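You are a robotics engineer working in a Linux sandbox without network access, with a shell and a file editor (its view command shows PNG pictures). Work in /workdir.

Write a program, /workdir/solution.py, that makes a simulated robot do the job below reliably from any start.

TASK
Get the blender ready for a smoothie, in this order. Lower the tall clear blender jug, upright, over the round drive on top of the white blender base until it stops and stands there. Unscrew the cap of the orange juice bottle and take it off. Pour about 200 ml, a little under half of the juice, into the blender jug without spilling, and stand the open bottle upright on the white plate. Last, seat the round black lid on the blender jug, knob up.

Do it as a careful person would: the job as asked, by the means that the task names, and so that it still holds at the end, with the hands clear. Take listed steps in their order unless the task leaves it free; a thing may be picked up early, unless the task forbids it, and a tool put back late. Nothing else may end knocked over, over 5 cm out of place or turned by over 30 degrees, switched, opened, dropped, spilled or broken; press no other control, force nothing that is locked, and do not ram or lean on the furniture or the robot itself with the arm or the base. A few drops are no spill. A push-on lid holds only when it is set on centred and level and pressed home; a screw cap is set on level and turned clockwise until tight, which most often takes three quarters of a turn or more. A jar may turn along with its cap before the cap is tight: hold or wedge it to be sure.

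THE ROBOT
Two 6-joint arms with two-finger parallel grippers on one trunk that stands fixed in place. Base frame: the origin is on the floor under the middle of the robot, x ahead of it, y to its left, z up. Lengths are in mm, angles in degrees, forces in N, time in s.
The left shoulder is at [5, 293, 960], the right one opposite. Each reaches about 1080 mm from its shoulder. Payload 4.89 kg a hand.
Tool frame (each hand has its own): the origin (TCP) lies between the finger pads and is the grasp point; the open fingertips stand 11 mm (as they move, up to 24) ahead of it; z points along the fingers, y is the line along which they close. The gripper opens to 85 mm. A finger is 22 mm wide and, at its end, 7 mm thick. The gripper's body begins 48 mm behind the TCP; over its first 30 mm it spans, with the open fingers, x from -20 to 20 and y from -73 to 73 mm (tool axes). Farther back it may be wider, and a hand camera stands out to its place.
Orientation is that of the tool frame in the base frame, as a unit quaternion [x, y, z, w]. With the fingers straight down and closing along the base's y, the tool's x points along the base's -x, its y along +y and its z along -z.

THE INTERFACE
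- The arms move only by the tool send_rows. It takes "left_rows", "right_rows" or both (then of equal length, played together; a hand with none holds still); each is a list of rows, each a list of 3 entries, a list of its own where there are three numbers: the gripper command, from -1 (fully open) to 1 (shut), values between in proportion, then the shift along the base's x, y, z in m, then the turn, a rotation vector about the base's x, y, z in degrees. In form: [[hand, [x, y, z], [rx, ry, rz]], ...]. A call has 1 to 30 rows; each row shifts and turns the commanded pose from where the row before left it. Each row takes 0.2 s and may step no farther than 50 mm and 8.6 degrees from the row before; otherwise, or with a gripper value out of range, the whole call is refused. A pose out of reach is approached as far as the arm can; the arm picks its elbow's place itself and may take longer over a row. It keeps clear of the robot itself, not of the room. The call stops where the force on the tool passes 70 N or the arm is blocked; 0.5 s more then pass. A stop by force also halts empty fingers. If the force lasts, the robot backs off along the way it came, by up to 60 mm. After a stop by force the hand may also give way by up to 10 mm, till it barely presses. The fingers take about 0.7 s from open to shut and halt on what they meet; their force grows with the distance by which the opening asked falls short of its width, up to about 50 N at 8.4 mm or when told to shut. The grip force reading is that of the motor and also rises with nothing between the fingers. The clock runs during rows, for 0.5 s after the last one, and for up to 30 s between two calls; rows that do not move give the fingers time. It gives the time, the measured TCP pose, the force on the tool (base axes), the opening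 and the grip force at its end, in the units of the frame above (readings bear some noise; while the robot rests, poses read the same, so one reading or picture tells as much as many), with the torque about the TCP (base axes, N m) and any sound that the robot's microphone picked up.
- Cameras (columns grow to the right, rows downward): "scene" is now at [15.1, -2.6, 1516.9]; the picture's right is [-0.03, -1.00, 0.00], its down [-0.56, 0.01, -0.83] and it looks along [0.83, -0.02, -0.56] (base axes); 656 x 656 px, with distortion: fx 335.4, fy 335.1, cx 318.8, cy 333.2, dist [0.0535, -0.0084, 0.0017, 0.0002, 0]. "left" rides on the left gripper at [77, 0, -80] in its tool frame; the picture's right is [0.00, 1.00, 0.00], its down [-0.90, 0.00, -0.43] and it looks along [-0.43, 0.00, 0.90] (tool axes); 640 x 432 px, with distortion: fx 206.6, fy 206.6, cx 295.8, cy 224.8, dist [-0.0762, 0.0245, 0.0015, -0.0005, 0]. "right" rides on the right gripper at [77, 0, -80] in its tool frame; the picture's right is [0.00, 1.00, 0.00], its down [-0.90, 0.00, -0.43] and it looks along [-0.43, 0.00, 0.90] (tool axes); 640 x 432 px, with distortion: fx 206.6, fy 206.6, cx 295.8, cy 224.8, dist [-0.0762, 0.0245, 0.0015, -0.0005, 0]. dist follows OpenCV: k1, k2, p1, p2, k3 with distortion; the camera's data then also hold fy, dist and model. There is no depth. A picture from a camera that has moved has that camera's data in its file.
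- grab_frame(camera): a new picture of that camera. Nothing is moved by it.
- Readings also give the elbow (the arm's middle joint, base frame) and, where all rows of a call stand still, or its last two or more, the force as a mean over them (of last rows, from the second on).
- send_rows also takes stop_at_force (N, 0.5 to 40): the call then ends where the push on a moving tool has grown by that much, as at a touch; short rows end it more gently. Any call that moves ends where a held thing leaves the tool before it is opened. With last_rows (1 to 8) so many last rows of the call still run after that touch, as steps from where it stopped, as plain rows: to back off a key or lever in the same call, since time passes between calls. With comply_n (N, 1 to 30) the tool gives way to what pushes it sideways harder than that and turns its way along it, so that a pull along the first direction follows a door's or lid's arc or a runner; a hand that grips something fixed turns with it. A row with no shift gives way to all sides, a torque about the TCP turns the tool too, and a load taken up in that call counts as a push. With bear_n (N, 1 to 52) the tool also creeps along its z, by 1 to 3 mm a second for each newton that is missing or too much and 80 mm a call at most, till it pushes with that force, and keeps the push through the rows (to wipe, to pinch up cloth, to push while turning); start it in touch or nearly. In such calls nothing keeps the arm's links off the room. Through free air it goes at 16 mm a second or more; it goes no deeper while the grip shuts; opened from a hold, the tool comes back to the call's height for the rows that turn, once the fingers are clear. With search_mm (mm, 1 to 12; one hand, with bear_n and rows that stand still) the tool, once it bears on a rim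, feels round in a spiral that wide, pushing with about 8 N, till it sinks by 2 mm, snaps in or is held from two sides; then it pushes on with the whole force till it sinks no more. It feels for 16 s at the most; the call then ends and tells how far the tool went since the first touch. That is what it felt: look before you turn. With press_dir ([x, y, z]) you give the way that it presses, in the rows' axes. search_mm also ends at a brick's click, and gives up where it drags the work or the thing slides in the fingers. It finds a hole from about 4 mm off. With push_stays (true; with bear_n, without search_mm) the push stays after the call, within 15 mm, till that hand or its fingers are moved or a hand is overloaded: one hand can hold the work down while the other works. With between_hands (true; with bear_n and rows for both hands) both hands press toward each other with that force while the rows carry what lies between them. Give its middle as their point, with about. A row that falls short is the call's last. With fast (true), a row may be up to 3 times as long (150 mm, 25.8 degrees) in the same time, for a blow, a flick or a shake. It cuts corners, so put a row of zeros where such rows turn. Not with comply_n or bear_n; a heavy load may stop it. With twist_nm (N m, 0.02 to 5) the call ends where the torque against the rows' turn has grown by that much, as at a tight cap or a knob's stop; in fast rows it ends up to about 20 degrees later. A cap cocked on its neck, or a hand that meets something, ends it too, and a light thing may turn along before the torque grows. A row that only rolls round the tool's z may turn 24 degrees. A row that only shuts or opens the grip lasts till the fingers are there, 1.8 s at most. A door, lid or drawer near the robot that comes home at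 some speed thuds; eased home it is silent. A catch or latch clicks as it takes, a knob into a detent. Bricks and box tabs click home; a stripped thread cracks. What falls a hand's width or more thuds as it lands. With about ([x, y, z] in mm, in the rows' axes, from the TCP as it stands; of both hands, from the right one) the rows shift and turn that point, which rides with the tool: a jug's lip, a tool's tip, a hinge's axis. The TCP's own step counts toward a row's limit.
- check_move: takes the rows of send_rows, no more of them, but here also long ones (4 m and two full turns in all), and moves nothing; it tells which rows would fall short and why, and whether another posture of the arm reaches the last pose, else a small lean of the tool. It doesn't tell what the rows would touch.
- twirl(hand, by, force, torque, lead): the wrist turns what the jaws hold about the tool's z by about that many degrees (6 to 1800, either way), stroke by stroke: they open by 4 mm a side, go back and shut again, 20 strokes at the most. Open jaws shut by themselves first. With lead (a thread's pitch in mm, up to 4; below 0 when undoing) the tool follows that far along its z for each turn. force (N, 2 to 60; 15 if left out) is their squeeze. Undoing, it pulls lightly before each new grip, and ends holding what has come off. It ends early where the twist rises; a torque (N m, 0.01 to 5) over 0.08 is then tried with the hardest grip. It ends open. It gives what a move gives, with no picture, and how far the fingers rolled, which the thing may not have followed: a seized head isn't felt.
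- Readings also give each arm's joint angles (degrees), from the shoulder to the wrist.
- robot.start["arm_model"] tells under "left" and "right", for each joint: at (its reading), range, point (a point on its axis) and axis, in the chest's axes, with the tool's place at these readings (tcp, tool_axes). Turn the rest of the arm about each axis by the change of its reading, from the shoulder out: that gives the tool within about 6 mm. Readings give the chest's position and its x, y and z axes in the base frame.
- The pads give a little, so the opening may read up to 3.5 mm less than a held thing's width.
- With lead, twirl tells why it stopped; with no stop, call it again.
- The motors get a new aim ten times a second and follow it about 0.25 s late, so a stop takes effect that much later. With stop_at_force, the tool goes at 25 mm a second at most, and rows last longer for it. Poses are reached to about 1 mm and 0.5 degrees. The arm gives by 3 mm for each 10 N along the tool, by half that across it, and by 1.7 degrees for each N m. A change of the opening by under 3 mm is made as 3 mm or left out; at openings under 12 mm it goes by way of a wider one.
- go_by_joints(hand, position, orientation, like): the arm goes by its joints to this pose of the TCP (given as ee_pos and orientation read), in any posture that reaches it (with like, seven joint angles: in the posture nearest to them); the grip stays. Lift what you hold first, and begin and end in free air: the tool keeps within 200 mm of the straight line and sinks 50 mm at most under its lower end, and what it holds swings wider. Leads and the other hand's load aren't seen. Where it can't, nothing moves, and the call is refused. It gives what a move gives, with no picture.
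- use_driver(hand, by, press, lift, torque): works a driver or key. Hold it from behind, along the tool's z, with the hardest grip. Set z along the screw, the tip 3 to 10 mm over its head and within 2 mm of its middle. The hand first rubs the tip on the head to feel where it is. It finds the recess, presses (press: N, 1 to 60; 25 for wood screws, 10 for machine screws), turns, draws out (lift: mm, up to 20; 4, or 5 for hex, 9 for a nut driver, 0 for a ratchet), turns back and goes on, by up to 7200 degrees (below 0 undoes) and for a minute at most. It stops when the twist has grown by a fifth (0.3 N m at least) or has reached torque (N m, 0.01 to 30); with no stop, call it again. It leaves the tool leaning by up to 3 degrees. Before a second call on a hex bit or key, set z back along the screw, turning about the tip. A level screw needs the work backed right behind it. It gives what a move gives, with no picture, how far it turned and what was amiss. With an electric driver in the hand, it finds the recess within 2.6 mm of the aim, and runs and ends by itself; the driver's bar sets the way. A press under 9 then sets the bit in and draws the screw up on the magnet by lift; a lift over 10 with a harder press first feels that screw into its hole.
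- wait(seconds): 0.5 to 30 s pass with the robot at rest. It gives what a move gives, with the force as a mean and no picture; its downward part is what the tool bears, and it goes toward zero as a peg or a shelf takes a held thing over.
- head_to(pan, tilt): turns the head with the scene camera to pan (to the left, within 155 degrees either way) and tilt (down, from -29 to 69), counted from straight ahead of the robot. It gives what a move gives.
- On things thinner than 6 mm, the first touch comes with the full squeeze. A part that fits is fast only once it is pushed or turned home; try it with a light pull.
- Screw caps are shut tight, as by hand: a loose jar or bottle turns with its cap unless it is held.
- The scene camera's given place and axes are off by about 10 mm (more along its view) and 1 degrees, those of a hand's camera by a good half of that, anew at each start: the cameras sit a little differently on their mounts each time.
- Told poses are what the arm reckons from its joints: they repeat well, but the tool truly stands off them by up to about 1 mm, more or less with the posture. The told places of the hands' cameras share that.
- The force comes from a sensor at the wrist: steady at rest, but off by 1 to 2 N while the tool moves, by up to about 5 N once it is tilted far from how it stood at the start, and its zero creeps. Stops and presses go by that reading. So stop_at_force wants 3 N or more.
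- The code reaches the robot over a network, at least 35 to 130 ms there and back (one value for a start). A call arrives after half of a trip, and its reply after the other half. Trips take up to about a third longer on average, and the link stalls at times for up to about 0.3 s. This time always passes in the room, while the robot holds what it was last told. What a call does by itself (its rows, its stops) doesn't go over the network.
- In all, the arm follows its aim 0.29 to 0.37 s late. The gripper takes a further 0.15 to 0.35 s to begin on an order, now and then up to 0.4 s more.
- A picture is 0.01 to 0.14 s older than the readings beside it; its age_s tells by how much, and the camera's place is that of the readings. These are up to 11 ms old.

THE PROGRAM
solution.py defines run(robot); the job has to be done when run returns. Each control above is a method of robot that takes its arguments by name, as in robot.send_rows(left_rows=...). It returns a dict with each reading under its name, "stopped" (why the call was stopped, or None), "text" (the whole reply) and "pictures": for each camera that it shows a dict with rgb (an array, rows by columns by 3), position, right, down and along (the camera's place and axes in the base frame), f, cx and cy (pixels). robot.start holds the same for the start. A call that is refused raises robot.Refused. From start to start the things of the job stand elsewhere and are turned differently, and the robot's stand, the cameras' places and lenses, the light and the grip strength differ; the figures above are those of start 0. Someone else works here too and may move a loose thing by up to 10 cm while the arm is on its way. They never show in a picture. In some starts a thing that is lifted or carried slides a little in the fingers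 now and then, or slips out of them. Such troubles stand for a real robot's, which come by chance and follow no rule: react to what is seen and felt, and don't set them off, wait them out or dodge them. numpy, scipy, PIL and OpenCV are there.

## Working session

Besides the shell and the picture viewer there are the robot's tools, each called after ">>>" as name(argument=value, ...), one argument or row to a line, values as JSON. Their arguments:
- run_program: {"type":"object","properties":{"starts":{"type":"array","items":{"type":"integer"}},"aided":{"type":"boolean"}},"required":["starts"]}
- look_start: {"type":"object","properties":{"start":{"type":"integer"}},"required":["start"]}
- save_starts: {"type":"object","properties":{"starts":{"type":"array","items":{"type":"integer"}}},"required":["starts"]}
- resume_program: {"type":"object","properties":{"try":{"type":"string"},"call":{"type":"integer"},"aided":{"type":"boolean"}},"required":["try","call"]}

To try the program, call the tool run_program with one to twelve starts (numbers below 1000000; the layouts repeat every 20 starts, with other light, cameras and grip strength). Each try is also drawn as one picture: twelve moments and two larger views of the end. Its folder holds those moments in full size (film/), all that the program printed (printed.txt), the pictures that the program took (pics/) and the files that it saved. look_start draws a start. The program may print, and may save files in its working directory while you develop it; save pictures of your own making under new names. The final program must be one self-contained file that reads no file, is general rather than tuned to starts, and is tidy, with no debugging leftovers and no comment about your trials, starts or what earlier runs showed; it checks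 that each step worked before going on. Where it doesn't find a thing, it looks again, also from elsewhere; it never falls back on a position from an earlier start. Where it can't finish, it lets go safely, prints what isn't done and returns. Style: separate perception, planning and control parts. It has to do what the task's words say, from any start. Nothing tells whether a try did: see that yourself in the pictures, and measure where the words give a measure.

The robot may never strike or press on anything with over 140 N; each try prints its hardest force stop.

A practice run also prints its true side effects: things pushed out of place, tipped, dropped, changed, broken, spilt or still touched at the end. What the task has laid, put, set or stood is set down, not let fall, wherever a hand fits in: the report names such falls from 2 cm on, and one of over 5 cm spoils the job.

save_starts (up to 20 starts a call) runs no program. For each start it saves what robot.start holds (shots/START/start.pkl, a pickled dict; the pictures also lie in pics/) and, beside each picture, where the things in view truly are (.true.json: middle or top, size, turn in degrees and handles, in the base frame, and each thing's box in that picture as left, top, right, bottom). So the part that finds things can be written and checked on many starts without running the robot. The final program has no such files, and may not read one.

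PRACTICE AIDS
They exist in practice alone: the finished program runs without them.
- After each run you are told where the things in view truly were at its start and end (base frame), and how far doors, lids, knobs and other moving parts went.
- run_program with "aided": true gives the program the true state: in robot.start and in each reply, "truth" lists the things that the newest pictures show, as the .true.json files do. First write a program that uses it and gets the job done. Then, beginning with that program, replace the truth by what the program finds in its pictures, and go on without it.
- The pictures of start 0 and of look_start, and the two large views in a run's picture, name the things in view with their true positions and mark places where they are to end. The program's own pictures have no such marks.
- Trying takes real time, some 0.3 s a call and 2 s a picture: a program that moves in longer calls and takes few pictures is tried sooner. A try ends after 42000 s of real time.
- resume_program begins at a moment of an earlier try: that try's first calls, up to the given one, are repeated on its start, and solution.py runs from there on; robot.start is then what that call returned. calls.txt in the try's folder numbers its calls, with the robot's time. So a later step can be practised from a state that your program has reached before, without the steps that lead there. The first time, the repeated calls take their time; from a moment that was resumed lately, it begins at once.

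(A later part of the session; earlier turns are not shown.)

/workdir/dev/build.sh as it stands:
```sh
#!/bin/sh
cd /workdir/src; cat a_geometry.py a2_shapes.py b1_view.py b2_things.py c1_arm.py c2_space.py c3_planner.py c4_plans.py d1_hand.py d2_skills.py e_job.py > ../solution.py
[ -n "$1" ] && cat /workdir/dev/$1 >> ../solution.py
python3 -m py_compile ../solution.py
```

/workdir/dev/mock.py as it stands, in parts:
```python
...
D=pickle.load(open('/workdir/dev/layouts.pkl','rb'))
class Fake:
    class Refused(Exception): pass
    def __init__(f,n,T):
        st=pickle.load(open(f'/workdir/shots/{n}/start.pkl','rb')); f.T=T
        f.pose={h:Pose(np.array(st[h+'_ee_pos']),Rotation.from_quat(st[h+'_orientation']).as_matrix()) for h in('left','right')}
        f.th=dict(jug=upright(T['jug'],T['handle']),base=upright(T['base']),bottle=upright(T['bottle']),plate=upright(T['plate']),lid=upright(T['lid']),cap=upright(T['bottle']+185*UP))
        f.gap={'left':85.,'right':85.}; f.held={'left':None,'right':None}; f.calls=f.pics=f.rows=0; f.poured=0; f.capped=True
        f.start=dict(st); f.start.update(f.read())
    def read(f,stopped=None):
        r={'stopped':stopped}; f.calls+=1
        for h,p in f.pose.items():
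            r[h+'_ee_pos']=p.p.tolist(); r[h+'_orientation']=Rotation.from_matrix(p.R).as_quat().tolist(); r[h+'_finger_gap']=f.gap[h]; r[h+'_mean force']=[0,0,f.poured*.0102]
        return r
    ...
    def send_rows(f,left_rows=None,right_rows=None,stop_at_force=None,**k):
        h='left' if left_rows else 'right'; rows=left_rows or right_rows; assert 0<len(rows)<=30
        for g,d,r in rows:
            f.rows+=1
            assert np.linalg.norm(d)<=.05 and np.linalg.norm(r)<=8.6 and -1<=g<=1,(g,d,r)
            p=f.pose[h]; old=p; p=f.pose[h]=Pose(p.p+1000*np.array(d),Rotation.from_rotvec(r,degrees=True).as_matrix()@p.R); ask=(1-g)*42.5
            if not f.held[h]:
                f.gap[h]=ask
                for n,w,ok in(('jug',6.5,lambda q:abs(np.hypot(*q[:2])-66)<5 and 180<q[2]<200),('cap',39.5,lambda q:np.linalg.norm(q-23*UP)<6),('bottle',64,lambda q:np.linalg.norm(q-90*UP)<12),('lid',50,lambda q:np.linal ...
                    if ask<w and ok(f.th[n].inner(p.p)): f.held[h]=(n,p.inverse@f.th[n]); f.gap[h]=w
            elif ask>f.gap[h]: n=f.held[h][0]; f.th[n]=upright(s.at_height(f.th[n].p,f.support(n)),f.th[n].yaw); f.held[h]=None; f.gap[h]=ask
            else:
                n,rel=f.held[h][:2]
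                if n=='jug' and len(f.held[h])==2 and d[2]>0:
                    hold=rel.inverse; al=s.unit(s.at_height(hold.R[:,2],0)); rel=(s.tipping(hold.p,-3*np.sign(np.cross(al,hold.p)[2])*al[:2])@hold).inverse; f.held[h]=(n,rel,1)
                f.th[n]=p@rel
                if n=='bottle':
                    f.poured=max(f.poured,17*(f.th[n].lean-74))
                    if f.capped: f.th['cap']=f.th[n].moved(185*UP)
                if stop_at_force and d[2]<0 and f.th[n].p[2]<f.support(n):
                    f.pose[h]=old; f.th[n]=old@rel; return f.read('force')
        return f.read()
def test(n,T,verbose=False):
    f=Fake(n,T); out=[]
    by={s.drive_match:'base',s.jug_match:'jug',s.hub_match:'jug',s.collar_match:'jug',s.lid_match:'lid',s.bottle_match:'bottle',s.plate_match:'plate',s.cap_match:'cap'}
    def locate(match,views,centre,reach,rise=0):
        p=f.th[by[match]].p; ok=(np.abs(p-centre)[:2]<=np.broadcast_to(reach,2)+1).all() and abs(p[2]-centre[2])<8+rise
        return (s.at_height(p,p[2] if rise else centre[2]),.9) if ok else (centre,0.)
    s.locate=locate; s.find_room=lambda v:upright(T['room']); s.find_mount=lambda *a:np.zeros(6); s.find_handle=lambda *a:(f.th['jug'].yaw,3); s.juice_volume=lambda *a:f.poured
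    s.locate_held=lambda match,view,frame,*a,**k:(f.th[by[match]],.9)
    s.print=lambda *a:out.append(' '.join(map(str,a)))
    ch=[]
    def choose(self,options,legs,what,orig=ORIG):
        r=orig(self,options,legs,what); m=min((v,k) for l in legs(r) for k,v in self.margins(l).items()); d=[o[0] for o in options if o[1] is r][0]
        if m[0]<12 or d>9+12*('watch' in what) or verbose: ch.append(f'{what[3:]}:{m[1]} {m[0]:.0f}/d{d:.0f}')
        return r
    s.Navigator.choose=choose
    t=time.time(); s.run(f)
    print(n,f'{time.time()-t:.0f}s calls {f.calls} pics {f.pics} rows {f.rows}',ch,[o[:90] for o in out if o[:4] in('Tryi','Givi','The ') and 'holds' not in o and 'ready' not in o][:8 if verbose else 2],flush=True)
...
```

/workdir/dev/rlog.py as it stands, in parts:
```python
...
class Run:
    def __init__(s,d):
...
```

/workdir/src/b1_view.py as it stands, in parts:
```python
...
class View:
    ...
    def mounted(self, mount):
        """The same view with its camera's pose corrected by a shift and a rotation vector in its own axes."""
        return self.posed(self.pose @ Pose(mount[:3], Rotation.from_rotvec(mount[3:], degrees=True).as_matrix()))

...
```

```bash
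cd /workdir; cat src/d2_skills.py src/e_job.py
```

```text
class Skills:
    """Going, looking, taking and putting down: perception and plans put to work with the hands."""

    def __init__(self, robot):
        self.link = Link(robot)
        self.hands = {name: Hand(self.link, name) for name in ("left", "right")}
        self.left, self.right = self.hands.values()
        self.world = World()
        self.planner = Planner(robot.start, self.world, lambda name: self.hands[name].stance)

    def go(self, hand, goal):
        if not hand.grasp and hand.asked != OPEN:
            hand.grip(OPEN)
        for pose in self.planner.route(hand.name, goal):
            hand.move(pose)

    def rest(self, hand):
        self.go(hand, self.planner.resting(hand.name))

    def views(self, hand, poses):
        """A view from each of the poses that the hand can get to."""
        for pose in poses:
            try:
                self.planner.route(hand.name, pose)
            except Trouble:
                continue
            self.go(hand, pose)
            yield hand.look()

    def views_of(self, name, foot, yaws):
        sought = SOUGHT[name]
        poses = self.planner.viewpoints(sought.hand, foot + sought.aim * UP, sought.distance, sought.slope, yaws)
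        return self.views(self.hands[sought.hand], poses)

    def see_room(self):
        for pan, tilt in ((0, 34), (-15, 40), (10, 28)):
            self.link.call("head_to", pan=pan, tilt=tilt)
            self.world.room = find_room(View(self.link.picture("scene")))
            if self.world.room:
                return
        raise Trouble("the counter is not to be seen")

    def calibrate(self, hand):
        """Learn how a hand's camera sits; failing that, its told place has to serve."""
        hand.mount = np.zeros(6)
        for view in self.views(hand, self.planner.backdrops(hand.name)):
            mount = find_mount(view, hand.pose)
            if mount is not None:
                hand.mount = mount
                return

    def find(self, name):
        """Find a thing where it was last seen or in its part of the counter, as two views agree on it."""
        sought = SOUGHT[name]
        middle = self.world.counter(*sought.middle)
        searches = [(middle + [0, aside, 0], middle, sought.reach) for aside in (0, 150, -150)]
        if name in self.world.things:
            searches.insert(0, (self.world.things[name].p, self.world.things[name].p, 130))
        for target, centre, reach in searches:
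            for view in self.views_of(name, target, sought.yaws[:2]):
                foot, fit = locate(sought.match, [view], centre, reach)
                if fit < sought.clear:
                    continue
                more = self.views_of(name, foot, sought.yaws[2:] + sought.yaws[:2])
                views = [view, *itertools.islice(more, 1)]
                foot, fit = locate(sought.match, views, foot, 12)
                if fit >= sought.clear:
                    yaw = self.handle_yaw(views, more, foot) if name == "jug" else 0
                    self.world.things[name] = upright(foot, yaw)
                    self.world.lost.discard(name)
                    return
        raise Trouble(f"the {name} is not to be found")

    @staticmethod
    def handle_yaw(views, more, foot):
        """Which way the jug's handle points; more views are taken until that is clear."""
        for view in more:
            views.append(view)
            if find_handle(views, foot)[1] > 1.3:
                break
        return find_handle(views, foot)[0]

    def sight(self, view, name, match=None):
        """A thing's frame as a view shows it. It is trouble if the thing is not near where it was."""
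        frame, clear = self.world.things[name], 0.6 * SOUGHT[name].clear
        match = match or SOUGHT[name].match
        foot, fit = locate(match, [view], frame.p, 12)
        elsewhere, rival = locate(match, [view], frame.p, 120)
        if fit > max(0.85 * rival, clear):
            return Pose(foot, frame.R)
        if rival > clear:
            self.world.things[name] = Pose(elsewhere, frame.R)
        else:
            self.world.lost.add(name)
        raise Trouble(f"the {name} is not where it was")

    def confirm(self, hand, name, match=None):
        """Look at a thing from where the hand is and take its place from that."""
        self.world.things[name] = self.sight(hand.look(), name, match)
        return self.world.things[name]

    def keep_track(self, name):
        """If a thing has been lost from sight, free the hand that looks for it and find it again."""
        hand = self.hands[SOUGHT[name].hand]
        if name in self.world.lost:
            if hand.grasp:
                self.put_away(hand)
            self.find(name)

    def reach_in(self, hand, grasp, frame, share=0.0):
        """Go from outside a thing toward where it is gripped, up to this share of the way out."""
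        hand.way_out = (frame.R @ grasp.way_out, grasp.opening)
        hand.creep(grasp.outside(frame, share))

    def close_on(self, hand, grasp, frame):
        """Grip a thing; the fingers centre it between them."""
        hand.grip(grasp.squeeze)
        if not hand.feels(grasp):
            raise Trouble(f"the fingers did not close on the {grasp.name} (opening {hand.gap:.0f} mm)")
        hold = frame.inverse @ hand.pose
        across = grasp.hold.R[:, 1]
        hold = hold.moved(across * (across @ (grasp.hold.p - hold.p)))
        hand.grasp = grasp._replace(hold=hold, width=hand.gap)
        self.world.things.pop(grasp.name, None)

    def lift(self, hand, height=HOVER):
        hand.shift(height * UP, speed=6)

    @staticmethod
    def mind_hold(hand):
        """See whether the held thing has swung or slid in the fingers, and take that into its grasp."""
        if hand.grasp.name in HELD:
            match, swing, slide, least = HELD[hand.grasp.name]
            frame, fit = locate_held(match, hand.look(), hand.carried, hand.grasp.hold.p, swing, slide)
            if fit > 0.3 and np.linalg.norm(frame.p - hand.carried.p) > least:
                hand.grasp = hand.grasp._replace(hold=frame.inverse @ hand.pose)

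    def bring(self, hand, frame, height=HOVER):
        """Carry the held thing to a place above this frame."""
        self.go(hand, (frame @ hand.grasp.hold).moved(height * UP))

    def set_down(self, hand, frame, heights=(HOVER,)):
        """Lower the held thing into this frame until it stands; at each of the heights, see how it is held."""
        for height in heights:
            hand.move((frame @ hand.grasp.hold).moved(height * UP), speed=10)
            self.mind_hold(hand)
        hand.move((frame @ hand.grasp.hold).moved(heights[-1] * UP), speed=10)
        hand.touch_down(heights[-1] + 15, 6)

    def let_go(self, hand):
        """Open and draw back from the held thing."""
        grasp, frame = hand.grasp, hand.carried
        self.world.things[grasp.name] = upright(self.world.landing(grasp.name, frame.p), frame.yaw)
        hand.grasp, hand.way_out = None, (turn(UP, frame.yaw) @ grasp.way_out, grasp.opening)
        self.draw_back(hand)

    @staticmethod
    def draw_back(hand):
        (shift, opening), hand.way_out = hand.way_out, None
        hand.grip(opening)
        hand.shift(shift, speed=9)

    def put_away(self, hand):
        """Leave what a hand holds on a free part of the counter."""
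        frame = self.planner.free_spot(hand.name, hand.grasp)
        self.bring(hand, frame)
        self.set_down(hand, frame)
        self.let_go(hand)

    def recover(self):
        """Note what has left the hands, and draw back the empty ones that are still at a thing."""
        for hand in self.hands.values():
            if hand.grasp and not hand.feels(hand.grasp):
                self.let_go(hand)
            elif hand.way_out and not hand.grasp:
                self.draw_back(hand)


# ======================================================================================
# The job
# ======================================================================================

class Job(Skills):
    """The steps of the job. Each can be begun again after trouble, from whatever the hands then hold."""

    TRIES = 6
    PORTION, AFTERFLOW, SHORTFALL, ML_PER_DEGREE = 200.0, 15.0, 20.0, 22.0
    SAFE_TILT, LAST_TILT = 64.0, 96.0

    def __init__(self, robot):
        super().__init__(robot)
        self.unscrewed = False
        self.poured, self.dry_tilt = 0.0, self.SAFE_TILT

    def steps(self):
        return [("find the things", self.survey),
                ("stand the jug on the blender base", self.seat_jug),
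                ("take the cap off the bottle", self.open_bottle),
                ("pour 200 ml of juice into the jug", self.pour),
                ("stand the bottle on the plate", self.stand_bottle),
                ("seat the lid on the jug", self.seat_lid)]

    def attempt(self, step):
        for tries_left in reversed(range(self.TRIES)):
            try:
                self.recover()
                return step()
            except Trouble as trouble:
                if not tries_left:
                    raise
                print(f"Trying again: {trouble}.")

    def survey(self):
        self.see_room()
        for hand, names in ((self.right, ("bottle", "plate")), (self.left, ("lid", "base"))):
            self.calibrate(hand)
            for name in names:
                self.find(name)
            self.rest(hand)

    def seat_jug(self):
        left, world = self.left, self.world
        self.keep_track("base")
        if not left.grasp:
            self.take_jug()
        seated = self.planner.jug_seat(left.grasp)
        self.go(left, self.planner.beside(left.grasp, seated))
        self.confirm(left, "base")
        self.set_down(left, upright(world.seat("jug"), seated.yaw), (HOVER, HOVER / 2))
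        self.let_go(left)
        views = list(itertools.islice(self.views_of("jug", world.seat("jug"), FRONT), 1)) or [left.look()]
        foot, fit = locate(jug_match, views, world.seat("jug"), 25)
        if fit < SOUGHT["jug"].clear or apart(foot, world.seat("jug")) > 6:
            raise Trouble("the jug does not stand centred on the drive")
        world.things["jug"] = Pose(foot, world.things["jug"].R)

    def take_jug(self):
        left = self.left
        self.find("jug")
        self.world.surveyed = True
        grasp = self.planner.jug_grasp()
        self.go(left, grasp.outside(self.world.things["jug"], 1.2))
        jug = self.confirm(left, "jug")
        left.grip(grasp.opening)
        left.move(grasp.outside(jug, 0.8), speed=10)
        self.reach_in(left, grasp, jug)
        self.close_on(left, grasp, self.confirm(left, "jug", hub_match))
        self.lift(left)
        self.mind_hold(left)

    def take_bottle(self):
        right = self.right
        self.rest(self.left)
        self.find("bottle")
        frame = self.world.things["bottle"] = self.planner.bottle_approach()
        self.go(right, BOTTLE_GRASP.outside(frame, 2))
        right.move(BOTTLE_GRASP.outside(self.confirm(right, "bottle"), 1.1), speed=15)
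        for share in (0.6, 0.0):
            self.reach_in(right, BOTTLE_GRASP, self.confirm(right, "bottle"), share)
        self.close_on(right, BOTTLE_GRASP, self.confirm(right, "bottle"))

    def open_bottle(self):
        if not self.left.grasp:
            if not self.right.grasp:
                self.take_bottle()
            self.unscrew_cap()
        if self.left.grasp:
            self.put_away(self.left)

    def unscrew_cap(self):
        """The right hand holds the bottle where it stands, and the left takes the cap off if it is still on it."""
        left, right = self.left, self.right
        bottle = right.carried
        stand, cap = self.planner.unscrewing(right.grasp, bottle)
        if stand is not bottle:
            self.lift(right)
            self.bring(right, stand)
            self.set_down(right, stand)
        self.go(left, CAP_GRASP.outside(cap))
        foot, fit = locate(cap_match, [left.look()], cap.p, 15)
        if fit < 0.3:
            if self.unscrewed:
                return
            raise Trouble("the cap is not to be seen on the bottle")
        cap = Pose(foot, cap.R)
        left.grip(CAP_GRASP.opening)
        left.move(CAP_GRASP.outside(cap, 0.5), speed=10)
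        self.reach_in(left, CAP_GRASP, cap)
        left.twirl(-480, force=30, lead=-3)
        self.unscrewed = True
        self.close_on(left, CAP_GRASP, left.pose @ CAP_GRASP.hold.inverse)
        if left.glide([left.pose.moved(25 * UP)], 2, 1, stop_at_force=6):
            left.grasp = None
            raise Trouble("the cap is still on its thread")
        self.lift(left)

    def pour(self):
        left, right = self.left, self.right
        self.keep_track("jug")
        if not right.grasp:
            self.take_bottle()
        yaw, rise, watch = self.planner.pouring(right.grasp)
        self.go(left, watch)
        if right.carried.p[2] < COUNTER_Z + 20:
            self.lift(right)
        jug = self.world.things["jug"].p

        def tilt_to(end, speed):
            start = right.carried.lean
            tilts = np.linspace(start, end, int(abs(end - start) // 5) + 2)[1:]
            right.move(*(pour_frame(jug, yaw, rise, tilt) @ right.grasp.hold for tilt in tilts),
                       speed=5 * speed, twist=speed)

        self.bring(right, pour_frame(jug, yaw, rise, 0), 0)
        self.mind_hold(right)
        self.sight(left.look(), "jug", collar_match)
        tilt_to(self.SAFE_TILT, 3)
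        weight = right.weigh(2) + self.poured * JUICE_WEIGHT
        tilt = self.dry_tilt
        try:
            while self.poured < self.PORTION - self.AFTERFLOW and tilt < self.LAST_TILT:
                tilt += np.clip(0.6 * (self.PORTION - self.poured) / self.ML_PER_DEGREE, 0.5, 3.0)
                tilt_to(tilt, 1.2)
                self.gauge(jug, weight)
                self.dry_tilt = max(tilt - 4, self.SAFE_TILT)
        finally:
            if right.feels(right.grasp):
                tilt_to(self.SAFE_TILT, 3)
                self.gauge(jug, weight)
                tilt_to(0, 3)
        if self.poured < self.PORTION - self.SHORTFALL:
            raise Trouble(f"the jug holds only {self.poured:.0f} ml")
        print(f"The jug holds about {self.poured:.0f} ml of juice.")

    def gauge(self, jug, weight):
        """Note how much has been poured: by the level in the jug or, while none shows, by the bottle's weight."""
        weighed = (weight - self.right.weigh(1, 2.0)) / JUICE_WEIGHT
        seen = juice_volume(self.left.look(), jug)
        self.poured = max(weighed, 0.0) if seen is None else seen
        print(f"tilt {self.right.carried.lean:.1f} weighed {weighed:.0f} seen {seen}")

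    def stand_bottle(self):
        right, world = self.right, self.world
        self.keep_track("plate")
        if not right.grasp:
            self.take_bottle()
            self.lift(right)
        stand = self.planner.plate_stand(right.grasp)
        self.bring(right, stand, 2 * HOVER)
        self.confirm(right, "plate", far_rim_match)
        self.set_down(right, upright(world.seat("bottle"), stand.yaw), (1.5 * HOVER,))
        self.let_go(right)
        if apart(self.confirm(right, "bottle").p, world.seat("bottle")) > 25:
            raise Trouble("the bottle does not stand in the middle of the plate")
        self.rest(right)

    def seat_lid(self):
        left = self.left
        if not left.grasp:
            self.take_lid()
        seated = self.planner.lid_seat(left.grasp)
        self.bring(left, seated)
        self.set_down(left, seated)
        if left.carried.p[2] > seated.p[2] + 6:
            self.lift(left)
            raise Trouble("the lid came down on the jug's rim")
        left.press(20)
        self.let_go(left)
        foot, fit = locate(raised_lid_match, [left.look()], seated.p, 15, rise=15)
        if fit < 0.35 or apart(foot, seated.p) > 8 or foot[2] > seated.p[2] + 4:
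            raise Trouble("the lid does not sit level in the jug")
        self.rest(left)

    def take_lid(self):
        left = self.left
        self.find("lid")
        grasp, self.world.things["lid"] = self.planner.lid_approach()
        self.go(left, grasp.outside(self.world.things["lid"], 1.5))
        lid = self.confirm(left, "lid")
        left.grip(grasp.opening)
        left.move(grasp.outside(lid, 0.5), speed=10)
        self.reach_in(left, grasp, self.confirm(left, "lid"))
        self.close_on(left, grasp, self.confirm(left, "lid"))
        self.lift(left)

    def give_up(self):
        """Put down what the hands hold and draw them back, as far as that can be done safely."""
        for hand in self.hands.values():
            try:
                self.recover()
                if hand.grasp:
                    self.lift(hand)
                    self.put_away(hand)
                if self.world.room:
                    self.rest(hand)
            except Trouble as trouble:
                print(f"The {hand.name} hand stays where it is: {trouble}.")


def run(robot):
    job = Job(robot)
    steps = job.steps()
    for number, (_, step) in enumerate(steps):
        try:
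            job.attempt(step)
        except Trouble as trouble:
            print(f"Giving up: {trouble}. Not done: {'; '.join(what for what, _ in steps[number:])}.")
            job.give_up()
            return
    print("The blender is ready.")
```

```bash
cd /workdir; cat dev/logger.py dev/rlog.py dev/ed.py dev/pp.py
```

```text
# ---- development logger ----
import pickle, sys as _sys, time as _time, traceback as _tb
LOG = []
_run, _locate, _print = run, locate, print
def _where():
    f = _sys._getframe(2); out = []
    while f and f.f_code.co_name != 'attempt':
        out.append(f.f_code.co_name); f = f.f_back
    return '/'.join(n for n in out[::-1] if n not in ('call', 'send', 'glide', 'picture', '<lambda>', 'f'))
def print(*a):
    LOG.append(dict(kind='print', text=' '.join(map(str, a))))
    if not str(a[0]).startswith('tilt'): _print(*a)
def locate(match, views, centre, reach, *a, **k):
    r = _locate(match, views, centre, reach, *a, **k)
    if 'locate_held' not in _where(): LOG.append(dict(kind='locate', match=match.__name__, foot=r[0], fit=r[1], n=len(views), reach=reach, where=_where()))
    return r
class _Robot:
    def __init__(s, r): s.r = r; s.start = r.start; s.Refused = r.Refused; s.n = 0
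    def __getattr__(s, name):
        def f(**k):
            r = getattr(s.r, name)(**k); s.n += 1; job = JOBS[-1]
            e = dict(kind=name, n=s.n, where=_where(), args={a: (len(b) if a.endswith('rows') else b) for a, b in k.items()},
                     read={a: b for a, b in r.items() if a not in ('pictures', 'text') and (a != 'truth' or name == 'grab_frame')})
            if name == 'grab_frame':
                c = k['camera']; e['pic'] = {a: b for a, b in r['pictures'][c].items() if a != 'rgb'}
                e['things'] = {a: tuple(b) for a, b in job.world.things.items()}
                if c != 'scene':
                    h = job.hands[c]; e.update(mount=h.mount, pose=tuple(h.pose), gap=h.gap)
                e['held'] = {h.grasp.name: (tuple(h.carried), tuple(h.pose)) for h in job.hands.values() if h.grasp}
            LOG.append(e); return r
        return f
JOBS = []; _init = Job.__init__
def _new(self, robot): JOBS.append(self); _init(self, robot)
Job.__init__ = _new
def run(robot):
    try: _run(_Robot(robot))
    except Exception: _print(_tb.format_exc()[-900:])
    finally: pickle.dump(LOG, open('log.pkl', 'wb'))
from lib import *
class Run:
    def __init__(s,d):
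        s.d=d if d.startswith('/') else f'/workdir/runs/{d}'; s.L=pickle.load(open(s.d+'/log.pkl','rb')); s.name=os.path.basename(s.d)
        fs=[f for f in sorted(glob.glob(s.d+'/pics/*.png'),key=lambda f:int(os.path.basename(f).split('_')[0])) if not os.path.basename(f).startswith('000_')]
        s.G=[e for e in s.L if e['kind']=='grab_frame']; T={}
        for e in s.L:
            if e['kind']=='grab_frame':
                e['now']=frames(e['read'].get('truth')); T={**T,**e['now']}; e['T']=T; last=e
            elif e['kind']=='locate': e['grab']=last
        # head_to and twirl give no picture
        s.fs=fs
        for e,f in zip(s.G[::-1],fs[::-1]):
            assert f.endswith(e['args']['camera']+'.png'),(f,e['args']); e['file']=f
    def view(s,e):
        return View(dict(e['pic'],rgb=cv2.imread(e['file'])[:,:,::-1].copy())).mounted(e.get('mount',np.zeros(6)))
NAMES={'blender jug':'jug','blender':'base','orange juice bottle':'bottle','side plate':'plate','blender lid':'lid','lid':'cap'}
HALF=dict(jug=102.7,base=75,bottle=99,plate=10,lid=19.5,cap=8)
def frames(truth):
    o={}
    for t in truth or []:
        n=NAMES.get(t['name'])
        if n: o[n]=dict(foot=np.array(t['centre'])-HALF[n]*UP-(25*heading(t['yaw']) if n=='jug' else 0),tilt=t['tilt'],yaw=t['yaw'],raw=t)
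    return o
OF=dict(drive='base',jug='jug',hub='jug',collar='jug',lid='lid',bottle='bottle',plate='plate',cap='cap')
def runs(*pats): return [Run(d) for p in pats for d in sorted(glob.glob(f'/workdir/runs/{p}*'),key=lambda d:int(d.split('start')[1])) if os.path.exists(d+'/log.pkl')]
def show(r,sel='',moves=False):
    for e in r.L:
        if sel and e['kind']!='print' and sel not in e['where']: continue
        if e['kind']=='print': print('  >>',e['text'][:150])
        elif e['kind']=='locate' and not (np.ndim(e['reach'])==0 and e['reach']==120 and not moves):
            t=e['grab']['now'].get(OF[e['match'][:-6]]); print(e['grab']['n'],e['where'][-34:],e['match'][:-6],e['n'],f"{e['fit']:.2f}",np.round(e['foot']-t['foot'],1) if t else np.round(e['foot']))
        elif e['kind']=='grab_frame':
            for k,(c,p) in e['held'].items():
                t=e['now'].get(k)
                if t and not(k=='bottle' and Pose(*c).lean>20): print(e['n'],'  held',k,'centre err',np.round(Pose(*c).outer([25*(k=='jug'),0,HALF[k]])-t['raw']['centre'],1),'tilt',t['tilt'],'gap',round(e['gap'],1))
        elif e['kind']=='locate': pass
        elif moves or e['read'].get('stopped') or e['read'].get('heard'):
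            h='right' if 'right_rows' in e['args'] else 'left'; R=e['read']; print(e['n'],e['where'][-34:],h[0],R[h+'_ee_pos'],R[h+'_force'],R[h+'_finger_gap'],(R.get('stopped') or '')[:70],R.get('heard') or '')
if __name__=='__main__':
    for r in runs(sys.argv[1]): print('==',r.name); show(r,*sys.argv[2:])
import os
os.chdir('/workdir/src')
def sub(f,a,b):
    s=open(f).read(); assert s.count(a)==1,(f,a,s.count(a)); open(f,'w').write(s.replace(a,b))
def cut(f,a,b,new):
    s=open(f).read(); assert s.count(a)==1,(f,a,s.count(a)); i=s.index(a); j=s.index(b,i+1) if b else len(s); open(f,'w').write(s[:i]+new+s[j:])
from rlog import *
# pp.py run cols gamma n...
r=Run(sys.argv[1]); cols=int(sys.argv[2]); g=float(sys.argv[3]); ims=[]
for n in map(int,sys.argv[4:]):
    e=[e for e in r.G if e['n']==n][0]; im=cv2.imread(e['file'])[:432,:640]; ims.append(label((255*(im/255.)**g).astype(np.uint8),f"{n} {e['where'][-40:]}"))
sheet(ims,cols)
```

```bash
cd /workdir/dev; python3 - <<'E'
s=open('mock.py').read()
s=s.replace("by={s.drive_match:'base',","by={s.far_rim_match:'plate',s.bottle_foot_match:'bottle',s.raised_lid_match:'lid',s.drive_match:'base',")
s=s.replace("class Fake:","class FV:\n    def __init__(v,p): pass\n    def mounted(v,m): return v\ns.View=FV\nclass Fake:")
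s=s.replace("('bottle',64,","('bottle',66,")
open('mock.py','w').write(s)
s=open('rlog.py').read()
s=s.replace("OF=dict(drive='base',","OF=dict(far_rim='plate',raised_lid='lid',bottle_foot='bottle',drive='base',")
open('rlog.py','w').write(s)
s=open('logger.py').read()
s=s.replace("e = dict(kind=name, n=s.n,","e = dict(kind=name, n=s.n, wall=_time.time(), cpu=_time.process_time(),")
open('logger.py','w').write(s)
E
./build.sh; cd /workdir; time python3 dev/mock.py 2>&1 | cut -c1-330
```

```text
0 2s calls 169 pics 50 rows 851 [] []
1 3s calls 170 pics 50 rows 855 [] []
2 2s calls 169 pics 50 rows 838 [] []
3 1s calls 168 pics 50 rows 843 [] []
4 1s calls 168 pics 50 rows 847 [] []
5 1s calls 169 pics 50 rows 830 [] []
6 1s calls 169 pics 50 rows 836 [] []
7 3s calls 176 pics 51 rows 914 ['unscrew the cap:joints 22/d17'] []
8 1s calls 169 pics 50 rows 846 [] []
9 4s calls 169 pics 50 rows 848 [] []
11 1s calls 169 pics 50 rows 839 [] []
12 1s calls 176 pics 51 rows 878 ['unscrew the cap:other arm 22/d16'] []
13 7s calls 170 pics 50 rows 855 [] []
14 1s calls 167 pics 50 rows 831 [] []
15 1s calls 168 pics 50 rows 830 [] []
16 6s calls 172 pics 50 rows 883 ['take the jug:base 34/d9', 'take the lid:cupboard 8/d7', 'seat the lid:cupboard 8/d0'] []
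17 2s calls 168 pics 50 rows 830 [] []
18 3s calls 171 pics 50 rows 851 [] []
19 2s calls 168 pics 50 rows 833 [] []
real	0m45.299s
user	0m44.363s
sys	0m0.508s
```

```bash
cd /workdir; dev/build.sh logger.py; cp solution.py /tmp/sol_log.py; dev/build.sh; (python3 dev/mock.py rand 1 > /tmp/r1.txt 2>&1 &) ; python3 dev/mock.py rand 2 > /tmp/r2.txt 2>&1; sleep 20; cat /tmp/r1.txt /tmp/r2.txt | cut -c1-300
```

```text
plate [ 545. -365.] 0 2s calls 169 pics 50 rows 851 [] []
plate [ 573. -446.] 1 3s calls 170 pics 50 rows 866 [] []
jug [645. 128.] 2 2s calls 169 pics 50 rows 842 [] []
plate [ 649. -314.] 3 1s calls 168 pics 50 rows 832 [] []
plate [ 611. -405.] 4 1s calls 167 pics 50 rows 838 [] []
plate [ 564. -444.] 5 1s calls 169 pics 50 rows 841 [] []
plate [ 584. -400.] 6 1s calls 169 pics 50 rows 841 [] []
base [859.   7.] 7 3s calls 176 pics 51 rows 910 ['unscrew the cap:joints 22/d17'] []
base [709.   3.] 8 1s calls 169 pics 50 rows 847 [] []
base [702. -11.] 9 4s calls 169 pics 50 rows 842 [] []
lid [538. 411.] 11 1s calls 169 pics 50 rows 841 [] []
lid [525. 406.] 12 1s calls 176 pics 51 rows 884 ['unscrew the cap:other arm 22/d16'] []
jug [533. 106.] 13 6s calls 170 pics 50 rows 847 [] []
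lid [546. 333.] 14 1s calls 167 pics 50 rows 819 [] []
jug [585.  93.] 15 1s calls 168 pics 50 rows 831 [] []
plate [ 498. -418.] 16 5s calls 172 pics 50 rows 889 ['take the jug:base 34/d10', 'take the lid:cupboard 8/d7', 'seat the lid:cupboard 8/d0'] []
bottle [558. -87.] 17 1s calls 168 pics 50 rows 844 [] []
plate [ 497. -313.] 18 3s calls 172 pics 50 rows 860 [] []
base [855. -26.] 19 2s calls 168 pics 50 rows 841 [] []
base [878.  41.] 0 2s calls 170 pics 50 rows 860 ['take the jug:handle 32/d9'] []
bottle [ 528. -149.] 1 2s calls 170 pics 50 rows 855 [] []
base [861.  49.] 2 2s calls 169 pics 50 rows 842 [] []
jug [699. 152.] 3 1s calls 168 pics 50 rows 831 [] []
bottle [530.   8.] 4 1s calls 168 pics 50 rows 847 [] []
bottle [ 539. -105.] 5 2s calls 169 pics 50 rows 842 [] []
base [814.  14.] 6 1s calls 169 pics 50 rows 844 [] []
base [786. -35.] 7 3s calls 177 pics 51 rows 901 ['unscrew the cap:joints 22/d17'] []
plate [ 529. -422.] 8 2s calls 169 pics 50 rows 860 [] []
lid [486. 375.] 9 4s calls 169 pics 50 rows 847 [] []
bottle [ 559. -156.] 11 1s calls 169 pics 50 rows 844 [] []
lid [526. 399.] 12 1s calls 176 pics 51 rows 883 ['unscrew the cap:other arm 22/d16'] []
lid [556. 338.] 13 6s calls 169 pics 50 rows 843 [] []
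plate [ 596. -267.] 14 1s calls 167 pics 50 rows 825 [] []
base [868. -11.] 15 1s calls 168 pics 50 rows 849 [] []
base [947.  49.] 16 4s calls 64 pics 29 rows 298 [] ['Trying again: there is no clear way to take the jug.', 'Trying again: there is no clear way to take the jug.']
bottle [ 560. -103.] 17 1s calls 169 pics 50 rows 838 [] []
lid [491. 312.] 18 3s calls 171 pics 50 rows 858 [] []
jug [597. 194.] 19 2s calls 168 pics 50 rows 838 [] []
```

```bash
cd /workdir; dev/build.sh logger.py
```

```text
(no output)
```

>>> run_program(
  starts=[3,16,7,12,21,26],
  aided=true,
)

```text
start 3: the program ran to its end; ended at 471 s after 295 calls; force stops 0; side effects: none; picture: runs/017_start3/film.png
truly, at the start (base frame, mm): blender jug middle [609.0, 146.0, 1033.0], turned -114.0 degrees; blender middle [820.0, -20.0, 1005.0], turned -90.0 degrees; orange juice bottle middle [612.0, -45.0, 1029.0], turned 109.0 degrees; side plate middle [615.0, -368.0, 940.0], turned -82.0 degrees; blender lid middle [597.0, 391.0, 949.0], turned 65.0 degrees; lid middle [612.0, -45.0, 1123.0], turned 109.0 degrees
truly, at the end (base frame, mm): blender jug middle [803.0, -4.0, 1183.0], turned 136.0 degrees; blender middle [820.0, -20.0, 1005.0], turned -90.0 degrees; orange juice bottle middle [618.0, -368.0, 1035.0], turned 83.0 degrees; side plate middle [615.0, -368.0, 940.0], turned -82.0 degrees; blender lid middle [597.0, 391.0, 949.0], turned 65.0 degrees; sandwich press switch middle [719.0, 260.0, 958.0], turned to -7.0 degrees (shut -7.0, open 7.0); cereal beaker middle [610.0, 570.0, 985.0], turned 90.0 degrees
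truly, parts that move: blender drive turns from 0 (shut) to 180 (open) degrees: 0 at the start, 0 to 0 on the way, -0 at the end; bread bin lid turns from 0 (shut) to 78 (open) degrees: -0 at the start, -0 to -0 on the way, -0 at the end; blender speed dial turns from 0 (shut) to 120 (open) degrees: 0 at the start, 0 to 0 on the way, 0 at the end; sandwich press switch turns from -7 (shut) to 7 (open) degrees: -7 at the start, -7 to -7 on the way, -7 at the end; sandwich press plate turns from 0 (shut) to 100 (open) degrees: -0 at the start, -0 to -0 on the way, -0 at the end; air fryer timer dial turns from 0 (shut) to 270 (open) degrees: 0 at the start, 0 to 0 on the way, 0 at the end; air fryer basket slides from 0 (shut) to 195 (open) mm: 0 at the start, 0 to 0 on the way, 0 at the end
The jug holds about 218 ml of juice.
Trying again: the lid is not where it was.
Trying again: the lid is not where it was.
Trying again: the lid is not where it was.
Trying again: the lid is not where it was.
Trying again: the lid is not where it was.
Giving up: the lid is not where it was. Not done: seat the lid on the jug.

start 16: the program ran to its end; ended at 292 s after 231 calls; force stops 0; side effects: none; picture: runs/017_start16/film.png
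truly, at the start (base frame, mm): blender jug middle [509.0, 76.0, 1033.0], turned 4.0 degrees; blender middle [875.0, 96.0, 1005.0], turned 160.0 degrees; orange juice bottle middle [496.0, -147.0, 1029.0], turned -126.0 degrees; side plate middle [512.0, -327.0, 940.0], turned -99.0 degrees; blender lid middle [495.0, 328.0, 949.0], turned 106.0 degrees; lid middle [496.0, -147.0, 1123.0], turned -126.0 degrees
truly, at the end (base frame, mm): blender jug middle [902.0, 88.0, 1183.0], turned -15.0 degrees; blender middle [875.0, 96.0, 1005.0], turned 160.0 degrees; orange juice bottle middle [496.0, -147.0, 1029.0], turned -126.0 degrees; side plate middle [512.0, -327.0, 940.0], turned -99.0 degrees; blender lid middle [495.0, 328.0, 949.0], turned 106.0 degrees; lid middle [496.0, -147.0, 1123.0], turned -126.0 degrees; sandwich press switch middle [619.0, 260.0, 958.0], turned to -7.0 degrees (shut -7.0, open 7.0); cereal beaker middle [510.0, 570.0, 985.0], turned 90.0 degrees
truly, parts that move: bread bin lid turns from 0 (shut) to 78 (open) degrees: -0 at the start, -0 to -0 on the way, -0 at the end; sandwich press switch turns from -7 (shut) to 7 (open) degrees: -7 at the start, -7 to -7 on the way, -7 at the end; sandwich press plate turns from 0 (shut) to 100 (open) degrees: -0 at the start, -0 to -0 on the way, -0 at the end; blender drive turns from 0 (shut) to 180 (open) degrees: -0 at the start, -0 to -0 on the way, -0 at the end; blender speed dial turns from 0 (shut) to 120 (open) degrees: 0 at the start, 0 to 0 on the way, 0 at the end
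Trying again: the fingers did not close on the bottle (opening 59 mm).
Trying again: the fingers did not close on the bottle (opening 59 mm).
Trying again: the fingers did not close on the bottle (opening 59 mm).
Trying again: the fingers did not close on the bottle (opening 59 mm).
Trying again: the fingers did not close on the bottle (opening 59 mm).
Giving up: the fingers did not close on the bottle (opening 59 mm). Not done: take the cap off the bottle; pour 200 ml of juice into the jug; stand the bottle on the plate; seat the lid on the jug.

start 7: the program ran to its end; ended at 236 s after 159 calls; force stops 0; side effects: none; picture: runs/017_start7/film.png
truly, at the start (base frame, mm): blender jug middle [494.0, 86.0, 1033.0], turned -80.0 degrees; blender middle [826.0, 50.0, 1005.0], turned -80.0 degrees; orange juice bottle middle [456.0, -249.0, 1029.0], turned 95.0 degrees; side plate middle [534.0, -479.0, 940.0], turned 15.0 degrees; blender lid middle [516.0, 347.0, 949.0], turned -74.0 degrees; lid middle [456.0, -249.0, 1123.0], turned 95.0 degrees
truly, at the end (base frame, mm): blender jug middle [845.0, 32.0, 1183.0], turned -42.0 degrees; blender middle [826.0, 50.0, 1005.0], turned -80.0 degrees; orange juice bottle middle [456.0, -249.0, 1029.0], turned 95.0 degrees; side plate middle [534.0, -479.0, 940.0], turned 15.0 degrees; blender lid middle [516.0, 347.0, 949.0], turned -74.0 degrees; lid middle [456.0, -249.0, 1123.0], turned 95.0 degrees; air fryer timer dial middle [568.0, 675.0, 1160.0], turned to 0.0 degrees (shut 0.0, open 270.0); cereal beaker middle [510.0, 520.0, 985.0], turned 90.0 degrees; sandwich press plate middle [733.0, 320.0, 1023.0], turned to -0.0 degrees (shut 0.0, open 100.0); sandwich press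 switch middle [619.0, 210.0, 958.0], turned to -7.0 degrees (shut -7.0, open 7.0)
truly, parts that move: bread bin lid turns from 0 (shut) to 78 (open) degrees: -0 at the start, -0 to -0 on the way, -0 at the end; blender speed dial turns from 0 (shut) to 120 (open) degrees: 0 at the start, 0 to 0 on the way, 0 at the end; sandwich press plate turns from 0 (shut) to 100 (open) degrees: -0 at the start, -0 to -0 on the way, -0 at the end; sandwich press switch turns from -7 (shut) to 7 (open) degrees: -7 at the start, -7 to -7 on the way, -7 at the end; blender drive turns from 0 (shut) to 180 (open) degrees: 0 at the start, 0 to 0 on the way, 0 at the end; air fryer timer dial turns from 0 (shut) to 270 (open) degrees: 0 at the start, 0 to 0 on the way, 0 at the end
Trying again: the jug slipped out of the left hand.
Trying again: the fingers did not close on the bottle (opening 59 mm).
Trying again: the right hand was stopped (stopped in row 8 (right hand): the arm was blocked (forearm on something outside); the commanded pose is now the measured one).
Trying again: the right hand was stopped (stopped in row 4 (right hand): the arm was blocked (forearm on something outside); the commanded pose is now the measured one).
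Trying again: the right hand was stopped (stopped in row 4 (right hand): the arm was blocked; the commanded pose is now the measured one).
Trying again: the right hand was stopped (stopped in row 4 (right hand): the arm was blocked (forearm on something outside); the commanded pose is now the measured one).
Giving up: the fingers did not close on the bottle (opening 59 mm). Not done: take the cap off the bottle; pour 200 ml of juice into the jug; stand the bottle on the plate; seat the lid on the jug.
The left hand stays where it is: the right hand was stopped (stopped in row 8 (right hand): the arm was blocked; the commanded pose is now the measured one).
The right hand stays where it is: the right hand was stopped (stopped in row 3 (right hand): the arm was blocked; the commanded pose is now the measured one).

start 12: the program ran to its end; ended at 396 s after 222 calls; force stops 0; side effects: none; picture: runs/017_start12/film.png
truly, at the start (base frame, mm): blender jug middle [580.0, 95.0, 1033.0], turned 90.0 degrees; blender middle [760.0, -20.0, 1005.0], turned -82.0 degrees; orange juice bottle middle [520.0, -237.0, 1029.0], turned 132.0 degrees; side plate middle [573.0, -478.0, 940.0], turned -101.0 degrees; blender lid middle [566.0, 365.0, 949.0], turned 115.0 degrees; lid middle [520.0, -237.0, 1123.0], turned 132.0 degrees
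truly, at the end (base frame, mm): blender jug middle [775.0, -1.0, 1183.0], turned 54.0 degrees; blender middle [760.0, -20.0, 1005.0], turned -82.0 degrees; orange juice bottle middle [575.0, -479.0, 1035.0], turned 106.0 degrees; side plate middle [573.0, -478.0, 940.0], turned -101.0 degrees; blender lid middle [763.0, -22.0, 1292.0], turned 36.0 degrees; cereal beaker middle [560.0, 520.0, 985.0], turned 90.0 degrees; air fryer timer dial middle [618.0, 675.0, 1160.0], turned to 0.0 degrees (shut 0.0, open 270.0); blender speed dial middle [668.0, -33.0, 1015.0], turned to 0.0 degrees (shut 0.0, open 120.0); sandwich press switch middle [669.0, 210.0, 958.0], turned to -7.0 degrees (shut -7.0, open 7.0)
truly, parts that move: blender drive turns from 0 (shut) to 180 (open) degrees: 0 at the start, 0 to 0 on the way, -0 at the end; blender speed dial turns from 0 (shut) to 120 (open) degrees: 0 at the start, 0 to 0 on the way, 0 at the end; bread bin lid turns from 0 (shut) to 78 (open) degrees: -0 at the start, -0 to -0 on the way, -0 at the end; sandwich press plate turns from 0 (shut) to 100 (open) degrees: -0 at the start, -0 to -0 on the way, -0 at the end; sandwich press switch turns from -7 (shut) to 7 (open) degrees: -7 at the start, -7 to -7 on the way, -7 at the end; air fryer timer dial turns from 0 (shut) to 270 (open) degrees: 0 at the start, 0 to 0 on the way, 0 at the end; bakeware cupboard left door turns from 0 (shut) to 100 (open) degrees: 0 at the start, 0 to 0 on the way, 0 at the end; air fryer basket slides from 0 (shut) to 195 (open) mm: 0 at the start, 0 to 0 on the way, 0 at the end
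The jug holds about 213 ml of juice.
The blender is ready.

start 21: the program ran to its end; ended at 461 s after 284 calls; force stops 0; side effects: none; picture: runs/017_start21/film.png
truly, at the start (base frame, mm): blender jug middle [578.0, 99.0, 1033.0], turned 84.0 degrees; blender middle [770.0, -20.0, 1005.0], turned -90.0 degrees; orange juice bottle middle [539.0, -70.0, 1029.0], turned -109.0 degrees; side plate middle [557.0, -381.0, 940.0], turned 80.0 degrees; blender lid middle [541.0, 410.0, 949.0], turned -113.0 degrees; lid middle [539.0, -70.0, 1123.0], turned -109.0 degrees
truly, at the end (base frame, mm): blender jug middle [774.0, 3.0, 1183.0], turned 86.0 degrees; blender middle [770.0, -20.0, 1005.0], turned -90.0 degrees; orange juice bottle middle [562.0, -381.0, 1035.0], turned -143.0 degrees; side plate middle [557.0, -381.0, 940.0], turned 80.0 degrees; blender lid middle [590.0, 379.0, 949.0], turned -114.0 degrees; sandwich press switch middle [669.0, 260.0, 958.0], turned to -7.0 degrees (shut -7.0, open 7.0); cereal beaker middle [560.0, 570.0, 985.0], turned 90.0 degrees; lid middle [540.0, 132.0, 938.0], turned 116.0 degrees
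truly, parts that move: blender drive turns from 0 (shut) to 180 (open) degrees: 0 at the start, 0 to 0 on the way, -0 at the end; bread bin lid turns from 0 (shut) to 78 (open) degrees: -0 at the start, -0 to -0 on the way, -0 at the end; blender speed dial turns from 0 (shut) to 120 (open) degrees: 0 at the start, 0 to 0 on the way, 0 at the end; sandwich press switch turns from -7 (shut) to 7 (open) degrees: -7 at the start, -7 to -7 on the way, -7 at the end; sandwich press plate turns from 0 (shut) to 100 (open) degrees: -0 at the start, -0 to -0 on the way, -0 at the end; bakeware cupboard left door turns from 0 (shut) to 100 (open) degrees: 0 at the start, 0 to 0 on the way, 0 at the end; air fryer timer dial turns from 0 (shut) to 270 (open) degrees: 0 at the start, 0 to 0 on the way, 0 at the end; air fryer basket slides from 0 (shut) to 195 (open) mm: 0 at the start, 0 to 0 on the way, 0 at the end
The jug holds about 210 ml of juice.
Trying again: the lid is not where it was.
Trying again: the lid is not where it was.
Trying again: the lid is not where it was.
Trying again: the lid is not where it was.
Trying again: the lid is not where it was.
Giving up: the lid is not where it was. Not done: seat the lid on the jug.

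start 26: the program ran to its end; ended at 450 s after 289 calls; force stops 0; side effects: none; picture: runs/017_start26/film.png
truly, at the start (base frame, mm): blender jug middle [545.0, 68.0, 1033.0], turned -85.0 degrees; blender middle [770.0, -20.0, 1005.0], turned -90.0 degrees; orange juice bottle middle [531.0, -121.0, 1029.0], turned 144.0 degrees; side plate middle [565.0, -318.0, 940.0], turned 94.0 degrees; blender lid middle [545.0, 372.0, 949.0], turned 131.0 degrees; lid middle [531.0, -121.0, 1123.0], turned 143.0 degrees
truly, at the end (base frame, mm): blender jug middle [782.0, -43.0, 1183.0], turned -61.0 degrees; blender middle [770.0, -20.0, 1005.0], turned -90.0 degrees; orange juice bottle middle [568.0, -318.0, 1035.0], turned 127.0 degrees; side plate middle [565.0, -318.0, 940.0], turned 93.0 degrees; blender lid middle [565.0, 349.0, 949.0], turned 131.0 degrees; sandwich press switch middle [669.0, 260.0, 958.0], turned to -7.0 degrees (shut -7.0, open 7.0); bread bin lid middle [785.0, -370.0, 1046.0], turned to -0.0 degrees (shut 0.0, open 78.0); sandwich press plate middle [783.0, 370.0, 1023.0], turned to -0.0 degrees (shut 0.0, open 100.0); cereal beaker middle [560.0, 570.0, 985.0], turned 90.0 degrees; blender speed dial middle [677.0, -20.0, 1015.0], turned to 0.0 degrees (shut 0.0, open 120.0)
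truly, parts that move: blender drive turns from 0 (shut) to 180 (open) degrees: 0 at the start, 0 to 0 on the way, 0 at the end; bread bin lid turns from 0 (shut) to 78 (open) degrees: -0 at the start, -0 to -0 on the way, -0 at the end; blender speed dial turns from 0 (shut) to 120 (open) degrees: 0 at the start, 0 to 0 on the way, 0 at the end; sandwich press switch turns from -7 (shut) to 7 (open) degrees: -7 at the start, -7 to -7 on the way, -7 at the end; sandwich press plate turns from 0 (shut) to 100 (open) degrees: -0 at the start, -0 to -0 on the way, -0 at the end; air fryer timer dial turns from 0 (shut) to 270 (open) degrees: 0 at the start, 0 to 0 on the way, 0 at the end; air fryer basket slides from 0 (shut) to 195 (open) mm: 0 at the start, 0 to 0 on the way, 0 at the end
The jug holds about 210 ml of juice.
Trying again: the lid is not where it was.
Trying again: the lid is not where it was.
Trying again: the lid is not where it was.
Trying again: the lid is not where it was.
Trying again: the lid is not where it was.
Giving up: the lid is not where it was. Not done: seat the lid on the jug.
```

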